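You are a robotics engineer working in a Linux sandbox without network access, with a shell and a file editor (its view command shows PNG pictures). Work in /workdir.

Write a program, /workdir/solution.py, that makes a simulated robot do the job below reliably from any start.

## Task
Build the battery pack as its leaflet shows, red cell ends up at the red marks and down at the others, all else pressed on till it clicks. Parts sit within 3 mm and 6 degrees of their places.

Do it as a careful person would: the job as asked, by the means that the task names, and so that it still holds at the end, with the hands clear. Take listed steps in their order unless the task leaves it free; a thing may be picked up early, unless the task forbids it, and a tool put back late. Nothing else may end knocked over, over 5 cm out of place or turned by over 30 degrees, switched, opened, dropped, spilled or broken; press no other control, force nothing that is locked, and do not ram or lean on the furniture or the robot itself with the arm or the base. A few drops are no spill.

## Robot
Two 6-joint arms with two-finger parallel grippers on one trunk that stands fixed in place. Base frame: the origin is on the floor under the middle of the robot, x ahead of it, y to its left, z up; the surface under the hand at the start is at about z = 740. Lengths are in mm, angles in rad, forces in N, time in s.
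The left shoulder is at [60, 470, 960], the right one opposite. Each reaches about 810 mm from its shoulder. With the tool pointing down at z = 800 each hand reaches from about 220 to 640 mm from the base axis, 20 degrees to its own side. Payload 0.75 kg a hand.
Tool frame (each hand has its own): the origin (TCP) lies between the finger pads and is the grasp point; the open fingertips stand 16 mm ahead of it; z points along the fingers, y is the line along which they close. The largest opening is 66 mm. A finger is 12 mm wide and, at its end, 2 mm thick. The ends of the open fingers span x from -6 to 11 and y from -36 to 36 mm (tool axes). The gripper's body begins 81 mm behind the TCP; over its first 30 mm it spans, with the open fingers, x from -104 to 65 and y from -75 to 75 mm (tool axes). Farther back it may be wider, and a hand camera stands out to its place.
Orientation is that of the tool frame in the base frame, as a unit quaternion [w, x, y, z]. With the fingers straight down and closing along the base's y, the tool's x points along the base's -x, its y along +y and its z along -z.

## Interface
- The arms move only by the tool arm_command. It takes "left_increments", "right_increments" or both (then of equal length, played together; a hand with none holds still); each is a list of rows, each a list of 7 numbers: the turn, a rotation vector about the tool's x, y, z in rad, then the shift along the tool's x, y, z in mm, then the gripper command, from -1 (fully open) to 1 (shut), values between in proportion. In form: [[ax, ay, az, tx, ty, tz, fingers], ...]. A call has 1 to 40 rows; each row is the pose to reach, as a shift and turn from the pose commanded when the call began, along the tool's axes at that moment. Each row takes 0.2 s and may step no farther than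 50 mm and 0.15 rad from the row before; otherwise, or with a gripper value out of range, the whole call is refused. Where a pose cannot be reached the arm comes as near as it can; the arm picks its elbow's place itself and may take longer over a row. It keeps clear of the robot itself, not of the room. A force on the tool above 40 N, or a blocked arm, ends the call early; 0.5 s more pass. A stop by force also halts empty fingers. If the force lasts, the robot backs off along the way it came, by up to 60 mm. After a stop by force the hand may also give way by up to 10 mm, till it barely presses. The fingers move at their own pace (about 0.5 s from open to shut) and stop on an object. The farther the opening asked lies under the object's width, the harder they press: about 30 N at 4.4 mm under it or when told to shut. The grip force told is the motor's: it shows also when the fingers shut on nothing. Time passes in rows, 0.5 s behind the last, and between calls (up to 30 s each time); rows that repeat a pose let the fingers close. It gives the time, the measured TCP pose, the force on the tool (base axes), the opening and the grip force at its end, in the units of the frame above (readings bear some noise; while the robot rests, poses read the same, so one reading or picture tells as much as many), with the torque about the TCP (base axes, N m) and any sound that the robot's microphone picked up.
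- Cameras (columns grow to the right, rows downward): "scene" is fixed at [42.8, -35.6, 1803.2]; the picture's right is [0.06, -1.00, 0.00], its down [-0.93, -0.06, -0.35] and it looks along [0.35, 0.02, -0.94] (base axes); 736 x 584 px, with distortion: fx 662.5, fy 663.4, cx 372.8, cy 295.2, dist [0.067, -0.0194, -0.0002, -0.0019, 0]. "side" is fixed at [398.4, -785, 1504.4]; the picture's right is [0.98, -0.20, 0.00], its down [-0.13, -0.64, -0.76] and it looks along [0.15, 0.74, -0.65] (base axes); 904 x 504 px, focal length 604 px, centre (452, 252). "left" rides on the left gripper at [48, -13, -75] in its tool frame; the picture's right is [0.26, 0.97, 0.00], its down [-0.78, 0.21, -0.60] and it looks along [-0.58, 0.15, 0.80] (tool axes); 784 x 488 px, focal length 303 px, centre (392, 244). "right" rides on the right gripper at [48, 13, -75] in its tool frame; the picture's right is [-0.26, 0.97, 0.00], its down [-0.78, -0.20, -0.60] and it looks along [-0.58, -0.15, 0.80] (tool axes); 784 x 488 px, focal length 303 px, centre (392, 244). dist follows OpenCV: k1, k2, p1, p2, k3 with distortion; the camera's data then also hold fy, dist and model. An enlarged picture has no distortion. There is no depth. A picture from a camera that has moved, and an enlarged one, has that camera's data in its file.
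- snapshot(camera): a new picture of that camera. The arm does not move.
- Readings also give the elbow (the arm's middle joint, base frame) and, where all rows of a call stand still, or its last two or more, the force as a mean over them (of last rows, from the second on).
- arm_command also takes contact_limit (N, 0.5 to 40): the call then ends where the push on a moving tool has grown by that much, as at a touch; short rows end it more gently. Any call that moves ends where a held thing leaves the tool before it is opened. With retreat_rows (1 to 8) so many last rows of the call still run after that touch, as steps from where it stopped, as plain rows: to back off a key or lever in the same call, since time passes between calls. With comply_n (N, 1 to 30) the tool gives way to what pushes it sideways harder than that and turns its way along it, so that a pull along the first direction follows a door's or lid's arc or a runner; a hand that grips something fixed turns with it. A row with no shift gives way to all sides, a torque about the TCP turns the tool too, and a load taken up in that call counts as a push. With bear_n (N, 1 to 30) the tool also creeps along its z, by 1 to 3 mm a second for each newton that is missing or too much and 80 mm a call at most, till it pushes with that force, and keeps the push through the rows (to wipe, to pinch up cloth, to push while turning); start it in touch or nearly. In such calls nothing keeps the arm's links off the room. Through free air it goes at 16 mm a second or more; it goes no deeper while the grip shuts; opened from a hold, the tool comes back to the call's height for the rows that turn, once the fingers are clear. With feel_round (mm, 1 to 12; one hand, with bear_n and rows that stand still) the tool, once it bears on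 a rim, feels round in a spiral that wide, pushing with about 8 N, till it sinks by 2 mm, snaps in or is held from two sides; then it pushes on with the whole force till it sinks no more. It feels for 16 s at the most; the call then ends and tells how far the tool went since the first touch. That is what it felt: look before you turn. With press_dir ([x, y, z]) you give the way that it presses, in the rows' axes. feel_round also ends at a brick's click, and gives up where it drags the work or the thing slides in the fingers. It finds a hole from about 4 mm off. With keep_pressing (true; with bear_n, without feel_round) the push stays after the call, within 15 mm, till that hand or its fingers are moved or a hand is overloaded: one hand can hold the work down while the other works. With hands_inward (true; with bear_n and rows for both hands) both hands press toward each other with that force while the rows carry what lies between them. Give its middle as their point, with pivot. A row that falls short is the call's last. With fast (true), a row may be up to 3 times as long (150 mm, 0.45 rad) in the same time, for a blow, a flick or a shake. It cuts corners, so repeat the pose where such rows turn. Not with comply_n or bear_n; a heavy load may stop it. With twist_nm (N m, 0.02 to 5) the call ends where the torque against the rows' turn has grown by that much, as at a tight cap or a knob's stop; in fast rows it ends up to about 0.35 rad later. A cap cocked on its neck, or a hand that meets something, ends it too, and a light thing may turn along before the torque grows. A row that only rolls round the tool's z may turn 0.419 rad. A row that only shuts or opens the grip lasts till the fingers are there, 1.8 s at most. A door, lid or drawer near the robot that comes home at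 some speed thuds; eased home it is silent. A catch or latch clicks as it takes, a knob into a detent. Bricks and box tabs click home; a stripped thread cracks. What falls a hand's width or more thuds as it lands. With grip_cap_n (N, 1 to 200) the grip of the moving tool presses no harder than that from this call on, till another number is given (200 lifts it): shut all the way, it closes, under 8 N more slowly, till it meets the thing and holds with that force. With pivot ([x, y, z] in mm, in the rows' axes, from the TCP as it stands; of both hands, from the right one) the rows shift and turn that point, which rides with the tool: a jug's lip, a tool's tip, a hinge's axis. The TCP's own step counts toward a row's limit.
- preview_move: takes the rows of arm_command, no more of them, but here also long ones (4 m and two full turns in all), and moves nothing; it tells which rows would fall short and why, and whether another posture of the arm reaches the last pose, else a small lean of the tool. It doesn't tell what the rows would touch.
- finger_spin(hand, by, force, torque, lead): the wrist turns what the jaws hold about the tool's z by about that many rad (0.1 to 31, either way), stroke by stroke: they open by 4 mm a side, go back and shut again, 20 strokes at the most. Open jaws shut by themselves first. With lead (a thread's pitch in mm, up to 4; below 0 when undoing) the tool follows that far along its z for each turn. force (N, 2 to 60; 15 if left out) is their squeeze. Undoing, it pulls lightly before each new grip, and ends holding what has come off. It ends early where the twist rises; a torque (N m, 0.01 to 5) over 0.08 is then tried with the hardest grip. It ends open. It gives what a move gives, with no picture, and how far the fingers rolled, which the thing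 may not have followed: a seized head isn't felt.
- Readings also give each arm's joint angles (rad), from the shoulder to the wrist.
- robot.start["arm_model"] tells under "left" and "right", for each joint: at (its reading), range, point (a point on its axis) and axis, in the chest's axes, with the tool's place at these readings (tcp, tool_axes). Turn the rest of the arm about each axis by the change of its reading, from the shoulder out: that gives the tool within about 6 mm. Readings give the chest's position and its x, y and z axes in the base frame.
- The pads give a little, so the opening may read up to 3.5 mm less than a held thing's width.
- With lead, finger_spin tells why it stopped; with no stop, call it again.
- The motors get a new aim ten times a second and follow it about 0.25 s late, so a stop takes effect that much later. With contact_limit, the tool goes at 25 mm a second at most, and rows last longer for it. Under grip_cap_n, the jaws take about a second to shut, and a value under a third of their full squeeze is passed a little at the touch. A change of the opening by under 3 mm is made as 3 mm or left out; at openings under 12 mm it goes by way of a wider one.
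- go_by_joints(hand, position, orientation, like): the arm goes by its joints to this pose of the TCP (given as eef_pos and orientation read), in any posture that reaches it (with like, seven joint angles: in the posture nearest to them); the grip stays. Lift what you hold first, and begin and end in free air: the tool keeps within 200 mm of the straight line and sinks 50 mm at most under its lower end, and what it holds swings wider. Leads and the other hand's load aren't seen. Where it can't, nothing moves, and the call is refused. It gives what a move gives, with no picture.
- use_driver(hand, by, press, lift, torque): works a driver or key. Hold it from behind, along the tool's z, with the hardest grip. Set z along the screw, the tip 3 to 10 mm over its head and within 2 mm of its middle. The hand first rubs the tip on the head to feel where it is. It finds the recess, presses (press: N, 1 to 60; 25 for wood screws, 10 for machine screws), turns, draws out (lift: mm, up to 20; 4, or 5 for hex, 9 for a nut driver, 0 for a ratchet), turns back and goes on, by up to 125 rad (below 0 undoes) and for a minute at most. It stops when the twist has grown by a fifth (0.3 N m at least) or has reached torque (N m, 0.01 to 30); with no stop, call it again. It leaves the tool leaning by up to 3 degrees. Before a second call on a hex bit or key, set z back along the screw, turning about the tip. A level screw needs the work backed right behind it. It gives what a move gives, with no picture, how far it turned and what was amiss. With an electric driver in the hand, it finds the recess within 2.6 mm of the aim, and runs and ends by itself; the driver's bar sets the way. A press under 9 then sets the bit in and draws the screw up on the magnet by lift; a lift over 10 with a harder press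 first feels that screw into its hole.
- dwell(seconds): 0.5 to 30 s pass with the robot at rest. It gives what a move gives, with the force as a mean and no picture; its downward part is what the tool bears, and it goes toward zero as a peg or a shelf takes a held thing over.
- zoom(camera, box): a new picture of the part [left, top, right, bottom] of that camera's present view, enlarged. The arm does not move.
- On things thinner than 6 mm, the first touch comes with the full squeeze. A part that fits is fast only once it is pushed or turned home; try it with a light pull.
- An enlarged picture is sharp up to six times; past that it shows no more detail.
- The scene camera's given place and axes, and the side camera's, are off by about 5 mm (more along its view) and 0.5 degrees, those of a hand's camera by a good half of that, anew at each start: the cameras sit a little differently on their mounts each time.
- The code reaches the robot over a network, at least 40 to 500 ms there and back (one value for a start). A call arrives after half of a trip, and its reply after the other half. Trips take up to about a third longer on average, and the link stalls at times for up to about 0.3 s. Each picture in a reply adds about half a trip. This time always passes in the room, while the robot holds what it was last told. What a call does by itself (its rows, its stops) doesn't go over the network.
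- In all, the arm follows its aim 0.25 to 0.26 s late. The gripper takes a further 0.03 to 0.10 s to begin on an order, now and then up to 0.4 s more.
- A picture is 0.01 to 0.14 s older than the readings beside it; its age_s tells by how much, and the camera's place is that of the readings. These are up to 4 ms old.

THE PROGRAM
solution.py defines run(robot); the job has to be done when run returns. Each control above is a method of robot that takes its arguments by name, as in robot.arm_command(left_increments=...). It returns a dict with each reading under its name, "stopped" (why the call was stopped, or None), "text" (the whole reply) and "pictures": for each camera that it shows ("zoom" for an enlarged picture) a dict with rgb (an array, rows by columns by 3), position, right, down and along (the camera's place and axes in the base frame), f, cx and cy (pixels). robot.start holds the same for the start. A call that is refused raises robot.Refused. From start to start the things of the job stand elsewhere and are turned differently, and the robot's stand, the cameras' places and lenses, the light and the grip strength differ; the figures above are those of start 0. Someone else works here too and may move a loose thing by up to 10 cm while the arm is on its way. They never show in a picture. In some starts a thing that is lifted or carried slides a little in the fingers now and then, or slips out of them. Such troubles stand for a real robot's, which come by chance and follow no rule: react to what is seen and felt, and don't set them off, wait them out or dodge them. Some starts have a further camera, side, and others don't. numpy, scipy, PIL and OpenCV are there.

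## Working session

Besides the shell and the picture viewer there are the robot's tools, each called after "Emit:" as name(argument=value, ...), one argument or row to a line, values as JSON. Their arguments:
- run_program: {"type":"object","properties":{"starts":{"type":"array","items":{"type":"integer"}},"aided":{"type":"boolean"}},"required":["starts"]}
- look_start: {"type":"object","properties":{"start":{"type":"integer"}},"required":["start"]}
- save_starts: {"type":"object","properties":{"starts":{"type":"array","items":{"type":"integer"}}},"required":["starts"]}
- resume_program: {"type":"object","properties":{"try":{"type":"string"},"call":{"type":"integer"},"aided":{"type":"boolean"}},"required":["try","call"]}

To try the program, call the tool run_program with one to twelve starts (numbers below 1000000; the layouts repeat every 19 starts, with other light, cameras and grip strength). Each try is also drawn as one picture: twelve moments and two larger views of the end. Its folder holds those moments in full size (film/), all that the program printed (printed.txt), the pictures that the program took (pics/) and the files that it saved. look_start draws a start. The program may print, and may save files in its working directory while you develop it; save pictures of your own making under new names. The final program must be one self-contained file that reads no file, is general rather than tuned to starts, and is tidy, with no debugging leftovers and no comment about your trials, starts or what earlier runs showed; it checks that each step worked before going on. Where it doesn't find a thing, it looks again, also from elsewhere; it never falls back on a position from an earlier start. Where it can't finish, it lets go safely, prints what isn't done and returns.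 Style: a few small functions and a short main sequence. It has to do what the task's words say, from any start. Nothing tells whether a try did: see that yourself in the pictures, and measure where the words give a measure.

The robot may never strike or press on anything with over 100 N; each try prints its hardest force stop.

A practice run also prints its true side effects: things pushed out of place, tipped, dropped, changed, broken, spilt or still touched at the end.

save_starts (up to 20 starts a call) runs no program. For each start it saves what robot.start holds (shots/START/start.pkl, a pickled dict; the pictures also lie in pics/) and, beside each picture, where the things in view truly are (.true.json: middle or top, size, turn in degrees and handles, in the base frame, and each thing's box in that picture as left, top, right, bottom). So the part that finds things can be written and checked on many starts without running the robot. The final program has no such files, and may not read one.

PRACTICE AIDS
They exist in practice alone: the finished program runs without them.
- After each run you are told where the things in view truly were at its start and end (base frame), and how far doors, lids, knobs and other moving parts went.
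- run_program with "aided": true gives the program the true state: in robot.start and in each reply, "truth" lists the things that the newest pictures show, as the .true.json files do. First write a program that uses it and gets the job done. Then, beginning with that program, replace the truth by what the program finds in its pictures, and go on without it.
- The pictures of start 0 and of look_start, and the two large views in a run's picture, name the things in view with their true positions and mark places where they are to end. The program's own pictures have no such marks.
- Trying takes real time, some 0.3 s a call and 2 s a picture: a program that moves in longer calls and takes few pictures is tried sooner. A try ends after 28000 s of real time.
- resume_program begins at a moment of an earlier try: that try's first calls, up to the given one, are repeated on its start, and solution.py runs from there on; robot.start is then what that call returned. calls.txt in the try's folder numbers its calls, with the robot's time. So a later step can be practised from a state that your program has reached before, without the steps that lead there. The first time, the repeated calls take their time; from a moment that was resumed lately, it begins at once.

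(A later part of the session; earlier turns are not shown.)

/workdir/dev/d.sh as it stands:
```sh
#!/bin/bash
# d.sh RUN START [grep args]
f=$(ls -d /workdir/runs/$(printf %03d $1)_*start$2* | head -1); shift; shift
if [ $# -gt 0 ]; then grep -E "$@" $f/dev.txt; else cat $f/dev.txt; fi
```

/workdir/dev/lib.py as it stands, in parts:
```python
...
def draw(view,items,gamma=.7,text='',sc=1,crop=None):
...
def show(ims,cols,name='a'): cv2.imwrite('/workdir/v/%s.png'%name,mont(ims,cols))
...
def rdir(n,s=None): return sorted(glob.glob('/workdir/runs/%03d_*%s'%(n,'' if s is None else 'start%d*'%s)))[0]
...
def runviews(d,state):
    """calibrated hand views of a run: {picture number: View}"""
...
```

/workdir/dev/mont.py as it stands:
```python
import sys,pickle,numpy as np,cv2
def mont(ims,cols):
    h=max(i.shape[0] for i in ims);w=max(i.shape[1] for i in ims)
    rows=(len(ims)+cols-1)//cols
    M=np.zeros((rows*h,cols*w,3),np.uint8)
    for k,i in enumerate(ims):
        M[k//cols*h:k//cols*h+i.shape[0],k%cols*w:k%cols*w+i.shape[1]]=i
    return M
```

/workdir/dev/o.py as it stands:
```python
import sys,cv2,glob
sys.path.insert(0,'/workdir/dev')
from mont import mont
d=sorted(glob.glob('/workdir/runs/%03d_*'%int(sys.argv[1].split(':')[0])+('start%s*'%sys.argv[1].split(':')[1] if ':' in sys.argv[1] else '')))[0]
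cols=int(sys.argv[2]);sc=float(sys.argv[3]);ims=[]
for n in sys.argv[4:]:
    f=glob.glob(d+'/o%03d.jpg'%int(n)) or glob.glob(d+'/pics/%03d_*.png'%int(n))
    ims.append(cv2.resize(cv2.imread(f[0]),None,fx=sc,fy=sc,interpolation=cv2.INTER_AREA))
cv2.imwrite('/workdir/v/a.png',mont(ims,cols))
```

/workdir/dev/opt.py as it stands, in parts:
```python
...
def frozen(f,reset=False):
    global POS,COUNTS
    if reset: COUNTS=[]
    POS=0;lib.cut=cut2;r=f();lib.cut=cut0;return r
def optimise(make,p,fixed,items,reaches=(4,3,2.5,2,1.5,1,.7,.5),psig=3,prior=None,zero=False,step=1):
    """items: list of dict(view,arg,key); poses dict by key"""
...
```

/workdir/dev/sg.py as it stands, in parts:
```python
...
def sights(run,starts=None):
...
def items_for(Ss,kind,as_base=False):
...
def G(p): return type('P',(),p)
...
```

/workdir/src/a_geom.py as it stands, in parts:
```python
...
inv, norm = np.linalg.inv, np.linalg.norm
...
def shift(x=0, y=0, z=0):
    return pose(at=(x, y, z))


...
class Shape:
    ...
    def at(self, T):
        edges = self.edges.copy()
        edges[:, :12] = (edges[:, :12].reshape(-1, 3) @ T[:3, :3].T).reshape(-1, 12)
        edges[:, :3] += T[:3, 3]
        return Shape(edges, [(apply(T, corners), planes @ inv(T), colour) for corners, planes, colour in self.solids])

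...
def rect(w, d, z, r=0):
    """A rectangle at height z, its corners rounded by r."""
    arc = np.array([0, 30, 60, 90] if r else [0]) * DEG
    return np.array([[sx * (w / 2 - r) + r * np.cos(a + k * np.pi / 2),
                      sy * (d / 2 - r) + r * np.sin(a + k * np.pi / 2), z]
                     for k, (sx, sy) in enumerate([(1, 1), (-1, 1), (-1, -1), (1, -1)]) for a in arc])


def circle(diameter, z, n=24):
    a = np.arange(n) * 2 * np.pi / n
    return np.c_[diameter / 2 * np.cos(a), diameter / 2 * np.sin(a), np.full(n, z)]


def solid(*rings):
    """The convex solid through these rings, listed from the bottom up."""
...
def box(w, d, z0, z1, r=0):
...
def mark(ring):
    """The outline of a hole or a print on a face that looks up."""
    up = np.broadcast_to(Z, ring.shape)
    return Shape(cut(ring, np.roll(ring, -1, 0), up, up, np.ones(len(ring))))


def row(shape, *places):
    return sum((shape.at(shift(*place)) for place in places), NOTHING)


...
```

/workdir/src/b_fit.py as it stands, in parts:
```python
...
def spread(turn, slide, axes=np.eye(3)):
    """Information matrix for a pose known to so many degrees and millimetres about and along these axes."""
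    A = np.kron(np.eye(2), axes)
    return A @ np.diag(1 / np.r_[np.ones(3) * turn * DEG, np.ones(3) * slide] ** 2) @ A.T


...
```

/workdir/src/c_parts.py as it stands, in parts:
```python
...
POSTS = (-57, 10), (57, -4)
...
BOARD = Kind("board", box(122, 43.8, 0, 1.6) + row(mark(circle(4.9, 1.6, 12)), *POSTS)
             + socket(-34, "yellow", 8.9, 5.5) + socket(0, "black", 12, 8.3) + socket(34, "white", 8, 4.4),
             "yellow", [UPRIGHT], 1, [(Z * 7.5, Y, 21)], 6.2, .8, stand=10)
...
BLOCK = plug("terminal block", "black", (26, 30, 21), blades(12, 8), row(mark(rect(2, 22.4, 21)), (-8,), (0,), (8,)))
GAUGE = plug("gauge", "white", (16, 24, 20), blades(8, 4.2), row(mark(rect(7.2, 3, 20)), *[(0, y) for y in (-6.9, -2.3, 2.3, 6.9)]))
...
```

View /workdir/v/a.png

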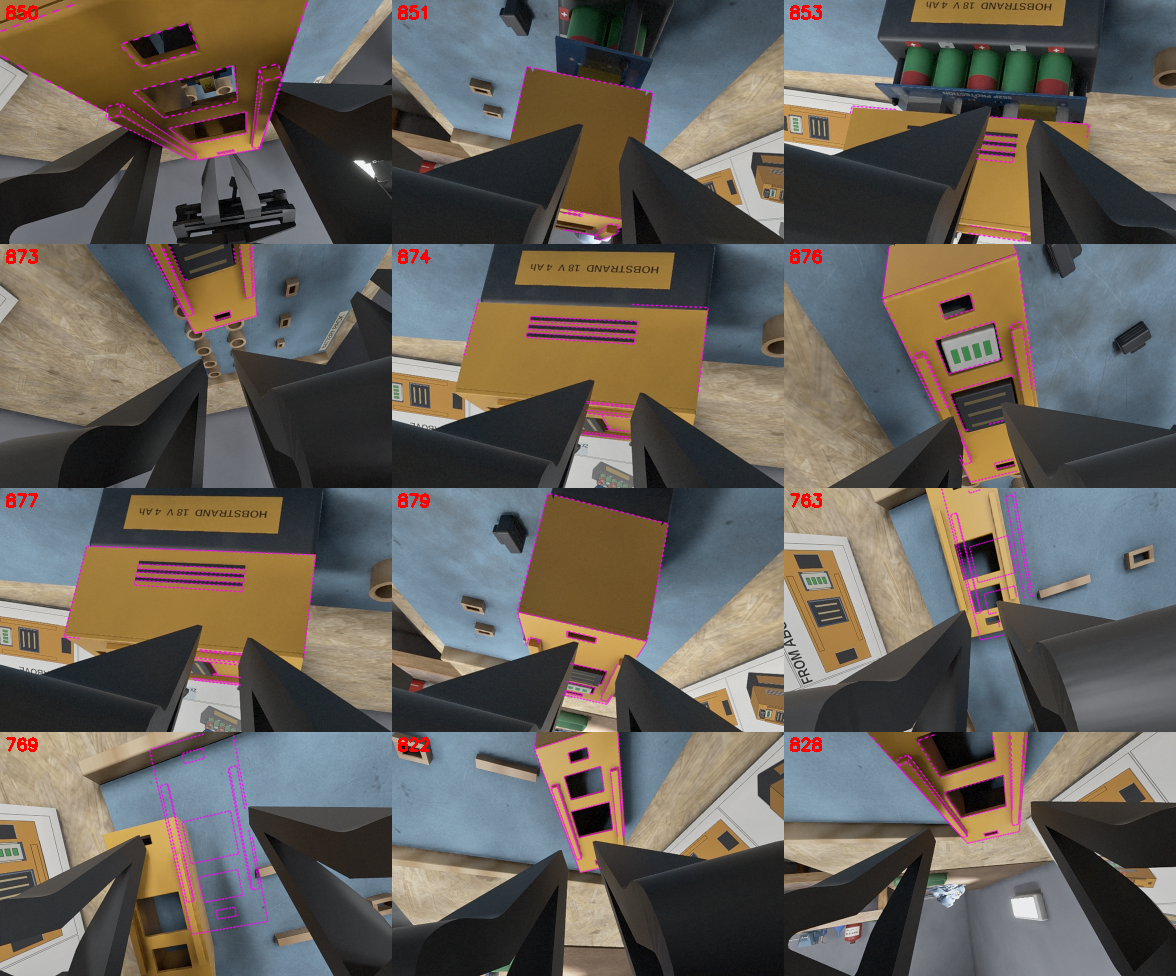

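```bash
cd /workdir/dev; cat > c9.py <<'E'
from sg import *
Ss=sights(27)
def own(items):
    for it in items: it['view'].screen+=VV[it['key'][0]][it['view'].m].screen
VV={s:runviews(rdir(27,s),sorted(glob.glob(rdir(27,s)+'/state*.pkl'))[0]) for s in(31,32,35)}
items,poses=items_for([S for S in Ss if S['kind'] not in('cell','lid')],BOARD,True);own(items);print(len(items))
def mk(p,a=0):
    g=G(p);s=box(g.w,g.d,0,g.t)+row(mark(circle(g.hd,g.t,12)),*POSTS)
    for x,ap,w,l in((-g.x,g.a0,g.w0,g.l0),(0,g.a1,g.w1,g.l1),(g.x,g.a2,g.w2,g.l2)):
        s+=(box(g.sw,g.sd,g.t,g.h)+row(mark(rect(w,l,g.h)),(-ap/2,),(ap/2,))).at(shift(x))
    return s
p=dict(w=122,d=43.8,t=1.6,hd=4.9,x=34,sw=21,sd=21,h=11.6,a0=8.9,w0=3.6,l0=7.6,a1=12,w1=3.6,l1=10.4,a2=8,w2=3.6,l2=6.6)
p,poses=optimise(mk,p,['t'],(items,poses),reaches=(.8,.7,.6,.5,.4,.4,.4),psig=1,step=.3,prior=spread(1,1))
print([ (inv(S['after'][1])@poses[S['s'],S['m']])[:3,3].round(1) for S in Ss if (S['s'],S['m']) in poses and S['n']>10][::2])
s=frozen(lambda:mk(p),True);ims=[draw(it['view'],[(s,poses[it['key']])],sc=.8,text=str(it['view'].m)) for it in items[7:40:10]]
for K,mk,p in((BLOCK,lambda p,a=0:(lambda g:box(g.w,g.d,0,g.h,1)+row(solid(rect(.5,g.bt,-8),rect(1.2,g.bw,-6),rect(1.2,g.bw,0)),(6,),(-6,))+row(mark(rect(g.sw,g.sl,g.h)),(-g.sp,),(0,),(g.sp,)))(G(p)),dict(w=26,d=30,h=21,bt=4.4,bw=8,sw=2,sl=22.4,sp=8)),
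   (GAUGE,lambda p,a=0:(lambda g:box(g.w,g.d,0,g.h,1)+row(solid(rect(.5,g.bt,-8),rect(1.2,g.bw,-6),rect(1.2,g.bw,0)),(4,),(-4,))+row(mark(rect(g.sw,g.sl,g.h)),*[(0,g.sp*k) for k in(-1.5,-.5,.5,1.5)]))(G(p)),dict(w=16,d=24,h=20,bt=2.3,bw=4.2,sw=7.2,sl=3,sp=4.6))):
    items,poses=items_for(Ss,K);own(items)
    p,poses=optimise(mk,p,[],(items,poses),reaches=(1.5,1,.8,.7,.6,.5,.4,.4,.4),psig=1,step=.3,prior=spread(2,2))
    s=frozen(lambda:mk(p),True)
    ims.append(np.hstack([draw(it['view'],[(s,poses[it['key']])],sc=1,crop=(poses[it['key']][:3,3],156),text=str(it['view'].m)) for it in items[2:4]]))
show(ims,2)
E
python c9.py
```

```text
51
w=122.24(0.03) d=43.80(0.02) hd=4.89(0.06) x=33.96(0.01) sw=21.11(0.02) sd=21.04(0.02) h=12.12(0.01) a0=8.95(0.05) w0=3.65(0.05) l0=7.45(0.08) a1=12.00(0.05) w1=3.63(0.05) l1=8.64(0.09) a2=7.99(0.06) w2=3.67(0.06) l2=6.42(0.09)
[0.74 0.72 0.8  0.84 0.86 0.79 0.79 0.77 0.81 0.77 0.78 0.8  0.84 0.76 0.8  0.68 0.79 0.87 0.81 0.05 0.73 0.53 0.77 0.88 0.84 0.71 0.75 0.82 0.66 0.61 0.8  0.73 0.81 0.74 0.84 0.72 0.78 0.7  0.82
 0.73 0.73 0.81 0.78 0.85 0.82 0.79 0.85 0.8  0.75 0.83 0.84]
[array([-0.1, -0.2, 70.1]), array([ 0. , -0.4, 70.6]), array([ 0.1, -0.2, 70.2]), array([-0. , -0.2, 70.2]), array([ 0.2,  0. , 70. ]), array([-0.3,  0. , 70.4]), array([-0.5,  0.1, 70.3]), array([-0. ,  0.1, 69.5]), array([-0.1, -0. , 69.6])]
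w=26.06(0.07) d=29.74(0.07) h=21.13(0.06) bt=4.04(0.62) bw=7.75(0.69) sw=2.02(0.05) sl=22.26(0.17) sp=8.03(0.03)
[0.91 0.63 0.87 0.8  0.87 0.8 ]
w=16.13(0.10) d=24.01(0.12) h=19.99(0.08) bt=2.61(0.50) bw=4.16(0.13) sw=7.24(0.20) sl=3.25(0.13) sp=5.01(0.06)
[0.75 0.5  0.89 0.71 0.77 0.79]
```

View /workdir/v/a.png

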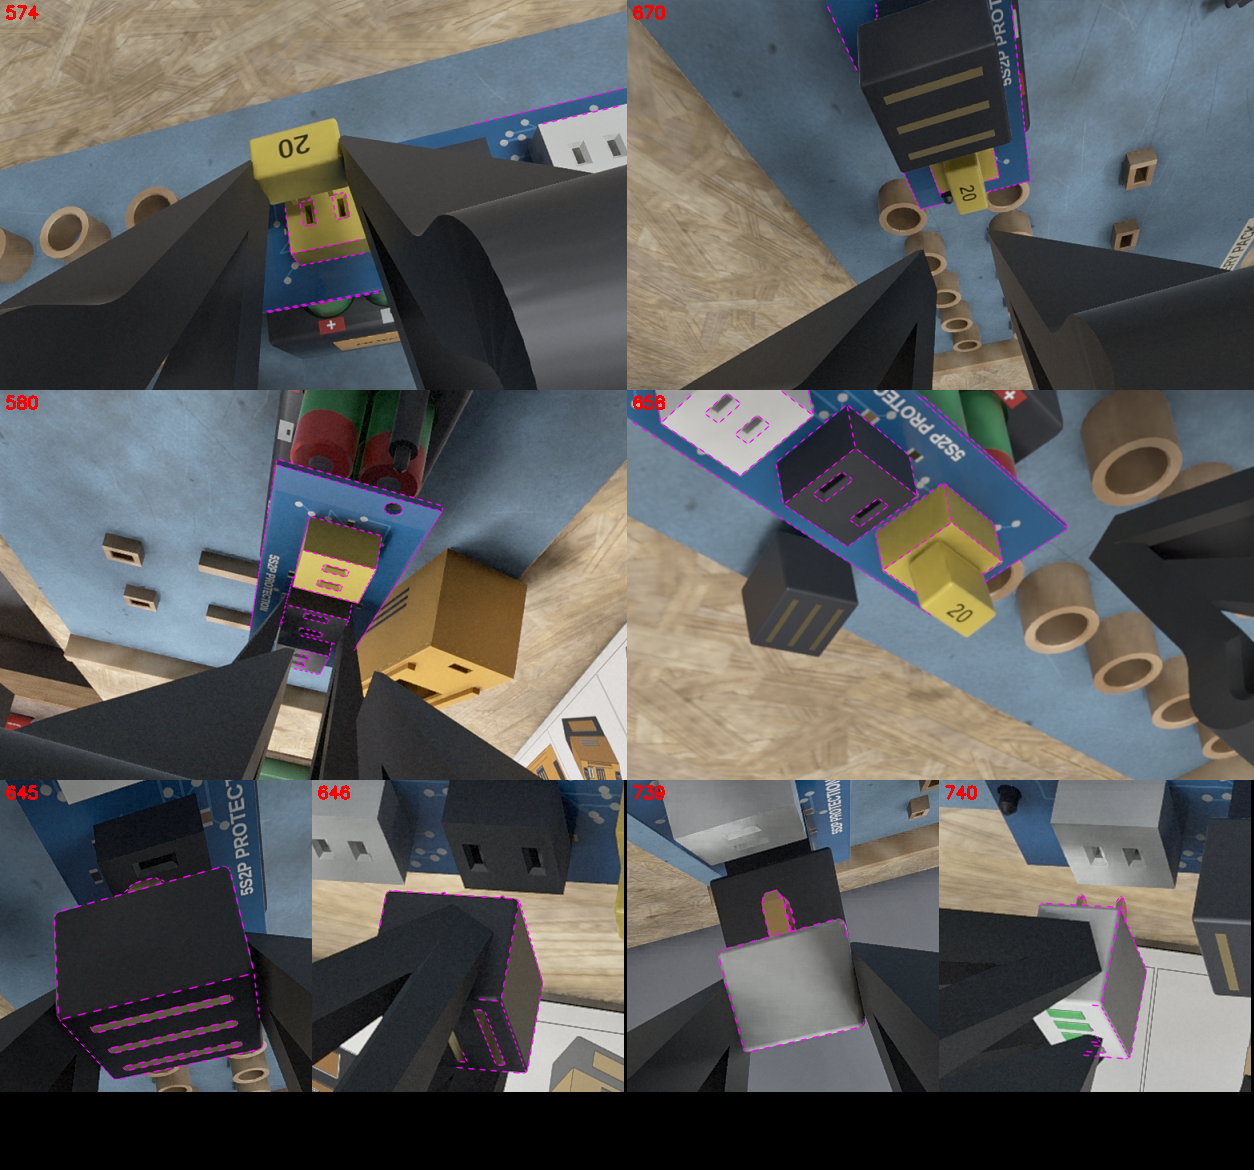

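```bash
cd /workdir/dev; ./d.sh 27 37 | cut -c1-190 | sed -n '/BUILT 9/,+26p'; ./d.sh 27 32 | cut -c1-190 | grep -B3 -A3 "is gone" | head -12; for s in 31 32 35 37; do ./d.sh 27 $s | grep -c "lower"; done; cat ../runs/027_start37/calls.txt | sed -n '500,545p' | cut -c1-150 | head -5
```

```text
646 684s BUILT 9 cell
646 684s take SETBACK no cell is in sight
646 684s fit SETBACK no cell is in sight
665 692s STOCK holder [  0.1  -0.3 -90.2] [512.  -30.2 750. ] li[354 -54 782] bo[ 467 -221  769] ce[526  -8 784] te[329 131 766] fu[ 368 -136  756] ga[603 170 759] bu[ 564 -233  758] bu[ 329
665 692s take SETBACK the cell is out of reach
665 692s fit SETBACK the cell is out of reach
682 692s STOCK holder [  0.1  -0.3 -90.2] [512.  -30.2 750. ] li[354 -54 782] bo[ 467 -221  769] ce[526  13 784] te[329 131 766] fu[ 368 -136  756] ga[603 170 759] bu[ 564 -233  758] bu[ 329
682 692s take SETBACK the cell is out of reach
682 692s fit SETBACK the cell is out of reach
699 692s STOCK holder [  0.1  -0.3 -90.2] [512.  -30.2 750. ] li[354 -54 782] bo[ 467 -221  769] ce[526  13 784] te[329 131 766] fu[ 368 -136  756] ga[603 170 759] bu[ 564 -233  758] bu[ 329
699 692s take SETBACK the cell is out of reach
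699 692s fit SETBACK the cell is out of reach
716 692s STOCK holder [  0.1  -0.3 -90.2] [512.  -30.2 750. ] li[354 -54 782] bo[ 467 -221  769] ce[526  13 784] te[329 131 766] fu[ 368 -136  756] ga[603 170 759] bu[ 564 -233  758] bu[ 329
716 692s take SETBACK the cell is out of reach
716 692s fit SETBACK the cell is out of reach
733 692s STOCK holder [  0.1  -0.3 -90.2] [512.  -30.2 750. ] li[354 -54 782] bo[ 467 -221  769] ce[526  -8 784] te[329 131 766] fu[ 368 -136  756] ga[603 170 759] bu[ 564 -233  758] bu[ 329
733 692s take SETBACK the cell is out of reach
733 692s fit SETBACK the cell is out of reach
750 692s STOCK holder [  0.1  -0.3 -90.2] [512.  -30.2 750. ] li[354 -54 782] bo[ 467 -221  769] ce[526  -8 784] te[329 131 766] fu[ 368 -136  756] ga[603 170 759] bu[ 564 -233  758] bu[ 329
750 692s take SETBACK the cell is out of reach
750 692s fit SETBACK the cell is out of reach
767 692s STOCK holder [  0.1  -0.3 -90.2] [512.  -30.2 750. ] li[354 -54 782] bo[ 467 -221  769] ce[526  13 784] te[329 131 766] fu[ 368 -136  756] ga[603 170 759] bu[ 564 -233  758] bu[ 329
767 692s take SETBACK the cell is out of reach
767 692s fit SETBACK the cell is out of reach
388 468s BUILT 7 cell
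391 474s   locate cell q0.60 [546.4  90.3 785.3] moved [-1.5  1.5 -0.4 -2.2 -3.1  1.8] [393]
395 479s    lower 3 [-0.4 -0.4  0.1] [  2.   -1.5 -24.3] [-6.4, 3.3, 1.7]
396 479s take SETBACK the cell is gone
396 479s fit SETBACK the cell is gone
418 487s STOCK holder [  0.    0.1 -92. ] [503.5 -28.6 750.9] li[ 576 -183  780] bo[ 461 -216  765] ce[549  93 784] ce[486 282 784] ce[546 283 784] te[591  48 765] fu[305 -27 756] ga[348 -62
420 504s   locate cell q0.68 [549.9  94.7 784. ] moved [-1.1  0.8 -0.7  1.3  1.4  0.4] [422]
424 509s    lower 3 [ 0.2 -0.   0. ] [ -0.    0.3 -29.7] [1.5, -1.6, 3.0]
68
48
47
50
500 534.3 s arm_command
501 535.6 s arm_command
502 536.6 s arm_command
503 538.7 s arm_command
504 539.9 s go_by_joints
```

```bash
cd /workdir/dev; ./d.sh 27 37 | cut -c1-170 | grep -B9 -A7 -m1 "not seen in the fingers"; python o.py 27:32 2 .6 393 398 2>&1 | tail -1
```

```text
244 260s   sight q0.49 part [-5.4 -5.6 -0.8 -0.9 -6.9 -3. ] pack [ 0.   0.2  0.3 -0.2  1.  -0.1] [243, 244]
248 266s    lower 4 [7.6 3.9 0.9] [ -3.3   6.5 -37.1] [2.0, -0.5, 12.0]
252 268s   sight q0.47 part [ 0.9  5.2 -0.4 -2.6  0.1  0.6] pack [ 0.2  0.  -0.1 -0.1 -0.   0.3] [251, 252]
261 278s    lower 9 [3.9 3.  0.3] [ -5.4   6.7 -36.7] [0.0, -1.5, 12.2]
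267 284s   sight q0.39 part [-0.8  1.6 -0.5 -1.1 -0.6  0.3] pack [-0.1  0.1  0.1  0.  -0.3 -0.3] [264, 265, 267]
273 292s    lower 6 [4.3 2.4 0.9] [ -6.3   8.6 -37.2] [-0.1, -2.1, 12.7]
279 297s   sight q0.38 part [-1.3  1.7  0.2 -0.9 -1.2  1.4] pack [-0.  -0.1 -0.   0.2 -0.1  0.3] [276, 277, 279]
287 307s    lower 8 [4.9 1.1 0.5] [ -6.6   9.7 -28.1] [-3.3, 2.7, 15.0]
293 313s   sight q0.32 part [22.6 11.5  3.7 -5.4 11.7  1.9] pack [ 0.   0.2  0.6 -0.4  0.2 -0. ] [290, 291, 293]
293 313s insert SETBACK the cell is not seen in the fingers
293 313s fit SETBACK the cell is not seen in the fingers
302 326s    lower 1 [ 1.1  5.3 -4.3] [-16.  -12.7 -83. ] [-6.6, 0.2, 0.9]
303 327s    heard  thud
306 330s LAID cell [616.9 249.6 783.6]
324 332s STOCK holder [ -0.1  -0.1 -89.9] [511.5 -29.2 750.7] li[354 -54 782] bo[ 467 -220  769] ce[432 209 784] ce[597 125 784] ce[557 286 784] ce[496 285 784] ce[557 18
326 348s   locate cell q0.85 [432.8 207.3 784.6] moved [-0.2  0.   0.1  0.6 -1.8  1.1] [326]
330 352s    lower 3 [ 0.   0.  -0.2] [  0.1  -0.  -28.4] [1.1, -1.0, 3.4]
IndexError: list index out of range
```

```bash
cd /workdir/dev; ./d.sh 27 37 | cut -c1-170 | sed -n '/BUILT 3/,+12p'; awk '$1>=228 && $1<=249' ../runs/027_start37/sink.txt; python g.py 27:37 228 248 | cut -c1-170;  ls ../runs/027_start37/ | grep -E "o2[2-5]"
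```

```text
215 229s BUILT 3 cell
218 236s   locate cell q0.82 [598.5 234.1 784.5] moved [-0.3 -0.4  3.4 -0.9 -3.1  0.9] [218]
222 240s    lower 3 [ 0.1  0.4 -0.1] [ -1.1   0.5 -29. ] [-1.5, 1.0, 3.1]
229 245s    lower 6 [ 0.  -0.2  0.1] [ 1.2  0.1 -0.3] [-3.0, 0.8, 2.6]
232 250s TAKEN cell left final 5.4 w 18.4 16.8 lean37 head-58 camup tiltY0 [599. 237. 784.] -> lean38 head-60 camup tiltY0 [522. -30. 788.] tip [-0.6 -2.8 18.3]
237 254s   sight q0.47 part [-6.   2.4  0.2  2.2 -0.6 -0.1] pack [-0.  -0.2 -0.1  0.5 -0.5  0.3] [235, 237]
242 260s    lower 5 [0.7 0.7 0.1] [ -1.    0.4 -49. ] [0.6, -1.5, 2.2]
244 260s   sight q0.49 part [-5.4 -5.6 -0.8 -0.9 -6.9 -3. ] pack [ 0.   0.2  0.3 -0.2  1.  -0.1] [243, 244]
248 266s    lower 4 [7.6 3.9 0.9] [ -3.3   6.5 -37.1] [2.0, -0.5, 12.0]
252 268s   sight q0.47 part [ 0.9  5.2 -0.4 -2.6  0.1  0.6] pack [ 0.2  0.  -0.1 -0.1 -0.   0.3] [251, 252]
261 278s    lower 9 [3.9 3.  0.3] [ -5.4   6.7 -36.7] [0.0, -1.5, 12.2]
267 284s   sight q0.39 part [-0.8  1.6 -0.5 -1.1 -0.6  0.3] pack [-0.1  0.1  0.1  0.  -0.3 -0.3] [264, 265, 267]
273 292s    lower 6 [4.3 2.4 0.9] [ -6.3   8.6 -37.2] [-0.1, -2.1, 12.7]
228 [0.4 0.3 0.1] [-0.2  1.3 -7.1] drop 2.4  F [-0.5, 1.0, 2.9] 
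229 [ 0.1 -0.   0. ] [ 0.6  0.4 -3. ] drop 2.0  F [-3.0, 0.8, 2.6] 
238 [ 5.3 -3.5  0.9] [ 12.3   6.8 -80.7] drop 13.6 R F [-8.8, 9.8, 0.7] 
239 [ 1.1  0.7 -1.2] [ -7.5  -7.9 -69. ] drop 9.7 R F [-3.6, 4.2, 1.8] 
240 [ 1.2  1.4 -0.2] [ -3.    0.9 -62.4] drop 7.5 R F [-4.1, 4.6, 1.8] 
241 [0.7 0.9 0. ] [ -0.9  -0.1 -55.5] drop 5.2  F [0.9, -0.8, 2.8] 
242 [ 0.9  1.  -0.1] [ -1.6   1.3 -52.9] drop 3.9  F [0.6, -1.5, 2.2] 
245 [6.1 6.6 1.1] [ -3.6  11.4 -46.6] drop 2.2 R F [2.1, -1.8, 1.0] 
246 [6.8 2.7 1. ] [  1.7   4.  -40.6] drop 0.0  F [-4.0, 3.4, 1.3] 
247 [0. 0. 0.] [  0.    0.  -38.4] drop 2.0  F [-0.7, 0.0, 3.1] 
248 [0. 0. 0.] [  0.   0. -38.] drop 20.0  F [2.0, -0.5, 12.0] 
228 ar l 244.6 at [ 593.3  244.1  818.0] dc [ 0  0  0  0  0  0] dq [ 0  0  0  0  0  0] lag [ 2 -8 -4  0 -5  5] F [ 0  1  3] w 26.9  R
229 ar l 245.3 at [ 592.7  244.3  815.3] dc [ 0  4  0  5 -5 -6] dq [ 0  5  0  1 -1 -2] lag [ 2 -9 -4  4 -8 -1] F [-3  1  3] w 26.9  R
230 ar l 246.7 at [ 593.2  244.3  815.2] dc [ 0  0  0  0  0  0] dq [ 1  0  2  4 -6 -2] lag [ 2 -9 -4  4 -5 -1] F [-2  2  5] w 17.0  
231 ar l 247.7 at [ 592.9  244.0  815.3] dc [ -2 -26  -4  -4   5   1] dq [ 1  0 -2 -6  4 -2] lag [  0 -35  -6   2  -3   4] F [ 2 -1 -4] w 16.8  R
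232 ar l 250.0 at [ 594.7  242.9  906.9] dc [   0 -154  -86 -229  179  278] dq [   0 -149  -81 -222  180  273] lag [  0 -41 -10  -4  -6   8] F [ 1 -1 -6] w 16.8  
233 go l 251.1 at [ 569.4  105.6  958.7] dc [ 246   72 -237 -172   34  296] dq [ 257   41 -231 -176   32  305] lag [-12  -8 -16   1  -1  -2] F [-10   6  -1] w 16.8  
234 go l 252.1 at [506.5 -23.8 898.2] dc [ 246  232 -246 -175   28  304] dq [ 250  229 -238 -164   19  290] lag [-15  -6 -25  -7   9   9] F [-11  10  -2] w 16.8  
235 zoom left 
236 go r 254.6 at [357.2 -84.2 943.7] dc [ 0  0  0  0  0  0] dq [ 0  0  0  0  0  0] lag [  0  -6 -11  -9  -9   3] F [-3 -8  0] w 13.8  
237 zoom right 
238 ar l 257.4 at [521.3 -13.7 886.2] dc [  23   18    0 -156  -40   83] dq [   6   21  -10 -160  -23   92] lag [  2  -9 -15  -6  -9   3] F [-9 10  1] w 16.8  R
239 ar l 258.4 at [516.3 -22.2 879.5] dc [ 17  16   0   0 -12  -6] dq [ 16  15  -2  -5 -22  -4] lag [  2  -7 -13   0   0  -1] F [-4  4  2] w 16.8  R
240 ar l 259.1 at [514.8 -21.7 872.7] dc [ 1 10  0  5  6 -3] dq [ 1  9  1  2  3 -4] lag [  3  -7 -13   1   5   3] F [-4  5  2] w 16.8  R
241 ar l 259.9 at [515.4 -22.8 870.1] dc [  0   6   6   4 -10  -4] dq [  1   6   0   1 -10   1] lag [ 3 -6 -6  3  3  1] F [ 1 -1  3] w 16.8  R
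242 ar l 260.6 at [515.1 -22.1 866.3] dc [ 0  5  4  2 -3 -2] dq [-1  5  1  4  0 -6] lag [ 3 -6 -4  4  0 -2] F [ 1 -2  2] w 16.8  R
243 zoom left 
244 zoom right 
245 ar l 263.7 at [514.2 -14.1 861.0] dc [-32   0   0  91  46 -60] dq [-26   4   1  89  40 -55] lag [ -3 -10  -6   6   9  -6] F [ 2 -2  1] w 16.8  R
246 ar l 264.5 at [513.4 -11.9 859.1] dc [  0   0   0 -16   4  11] dq [  0   2  -3 -11  15   5] lag [ -3 -12  -6  -1   1   1] F [-4  3  1] w 16.8  R
247 ar l 265.2 at [513.1 -11.6 858.7] dc [ 0  2  2  1 -5 -1] dq [ 0 -1  4  1 -3 -1] lag [ -3 -10  -4   0  -6   0] F [-1  0  3] w 16.8  
248 ar l 266.2 at [517.9 -15.7 857.1] dc [  0  26  20  10 -44 -14] dq [  0   6   8  11 -53 -10] lag [-1 11  8 -1  2 -5] F [  2   0  12] w 16.8  
o235.jpg
o237.jpg
o243.jpg
o244.jpg
o251.jpg
o252.jpg
```

```bash
cd /workdir/dev; python o.py 27:37 3 .55 235 237 243 244 251 252
```

```text
(no output)
```

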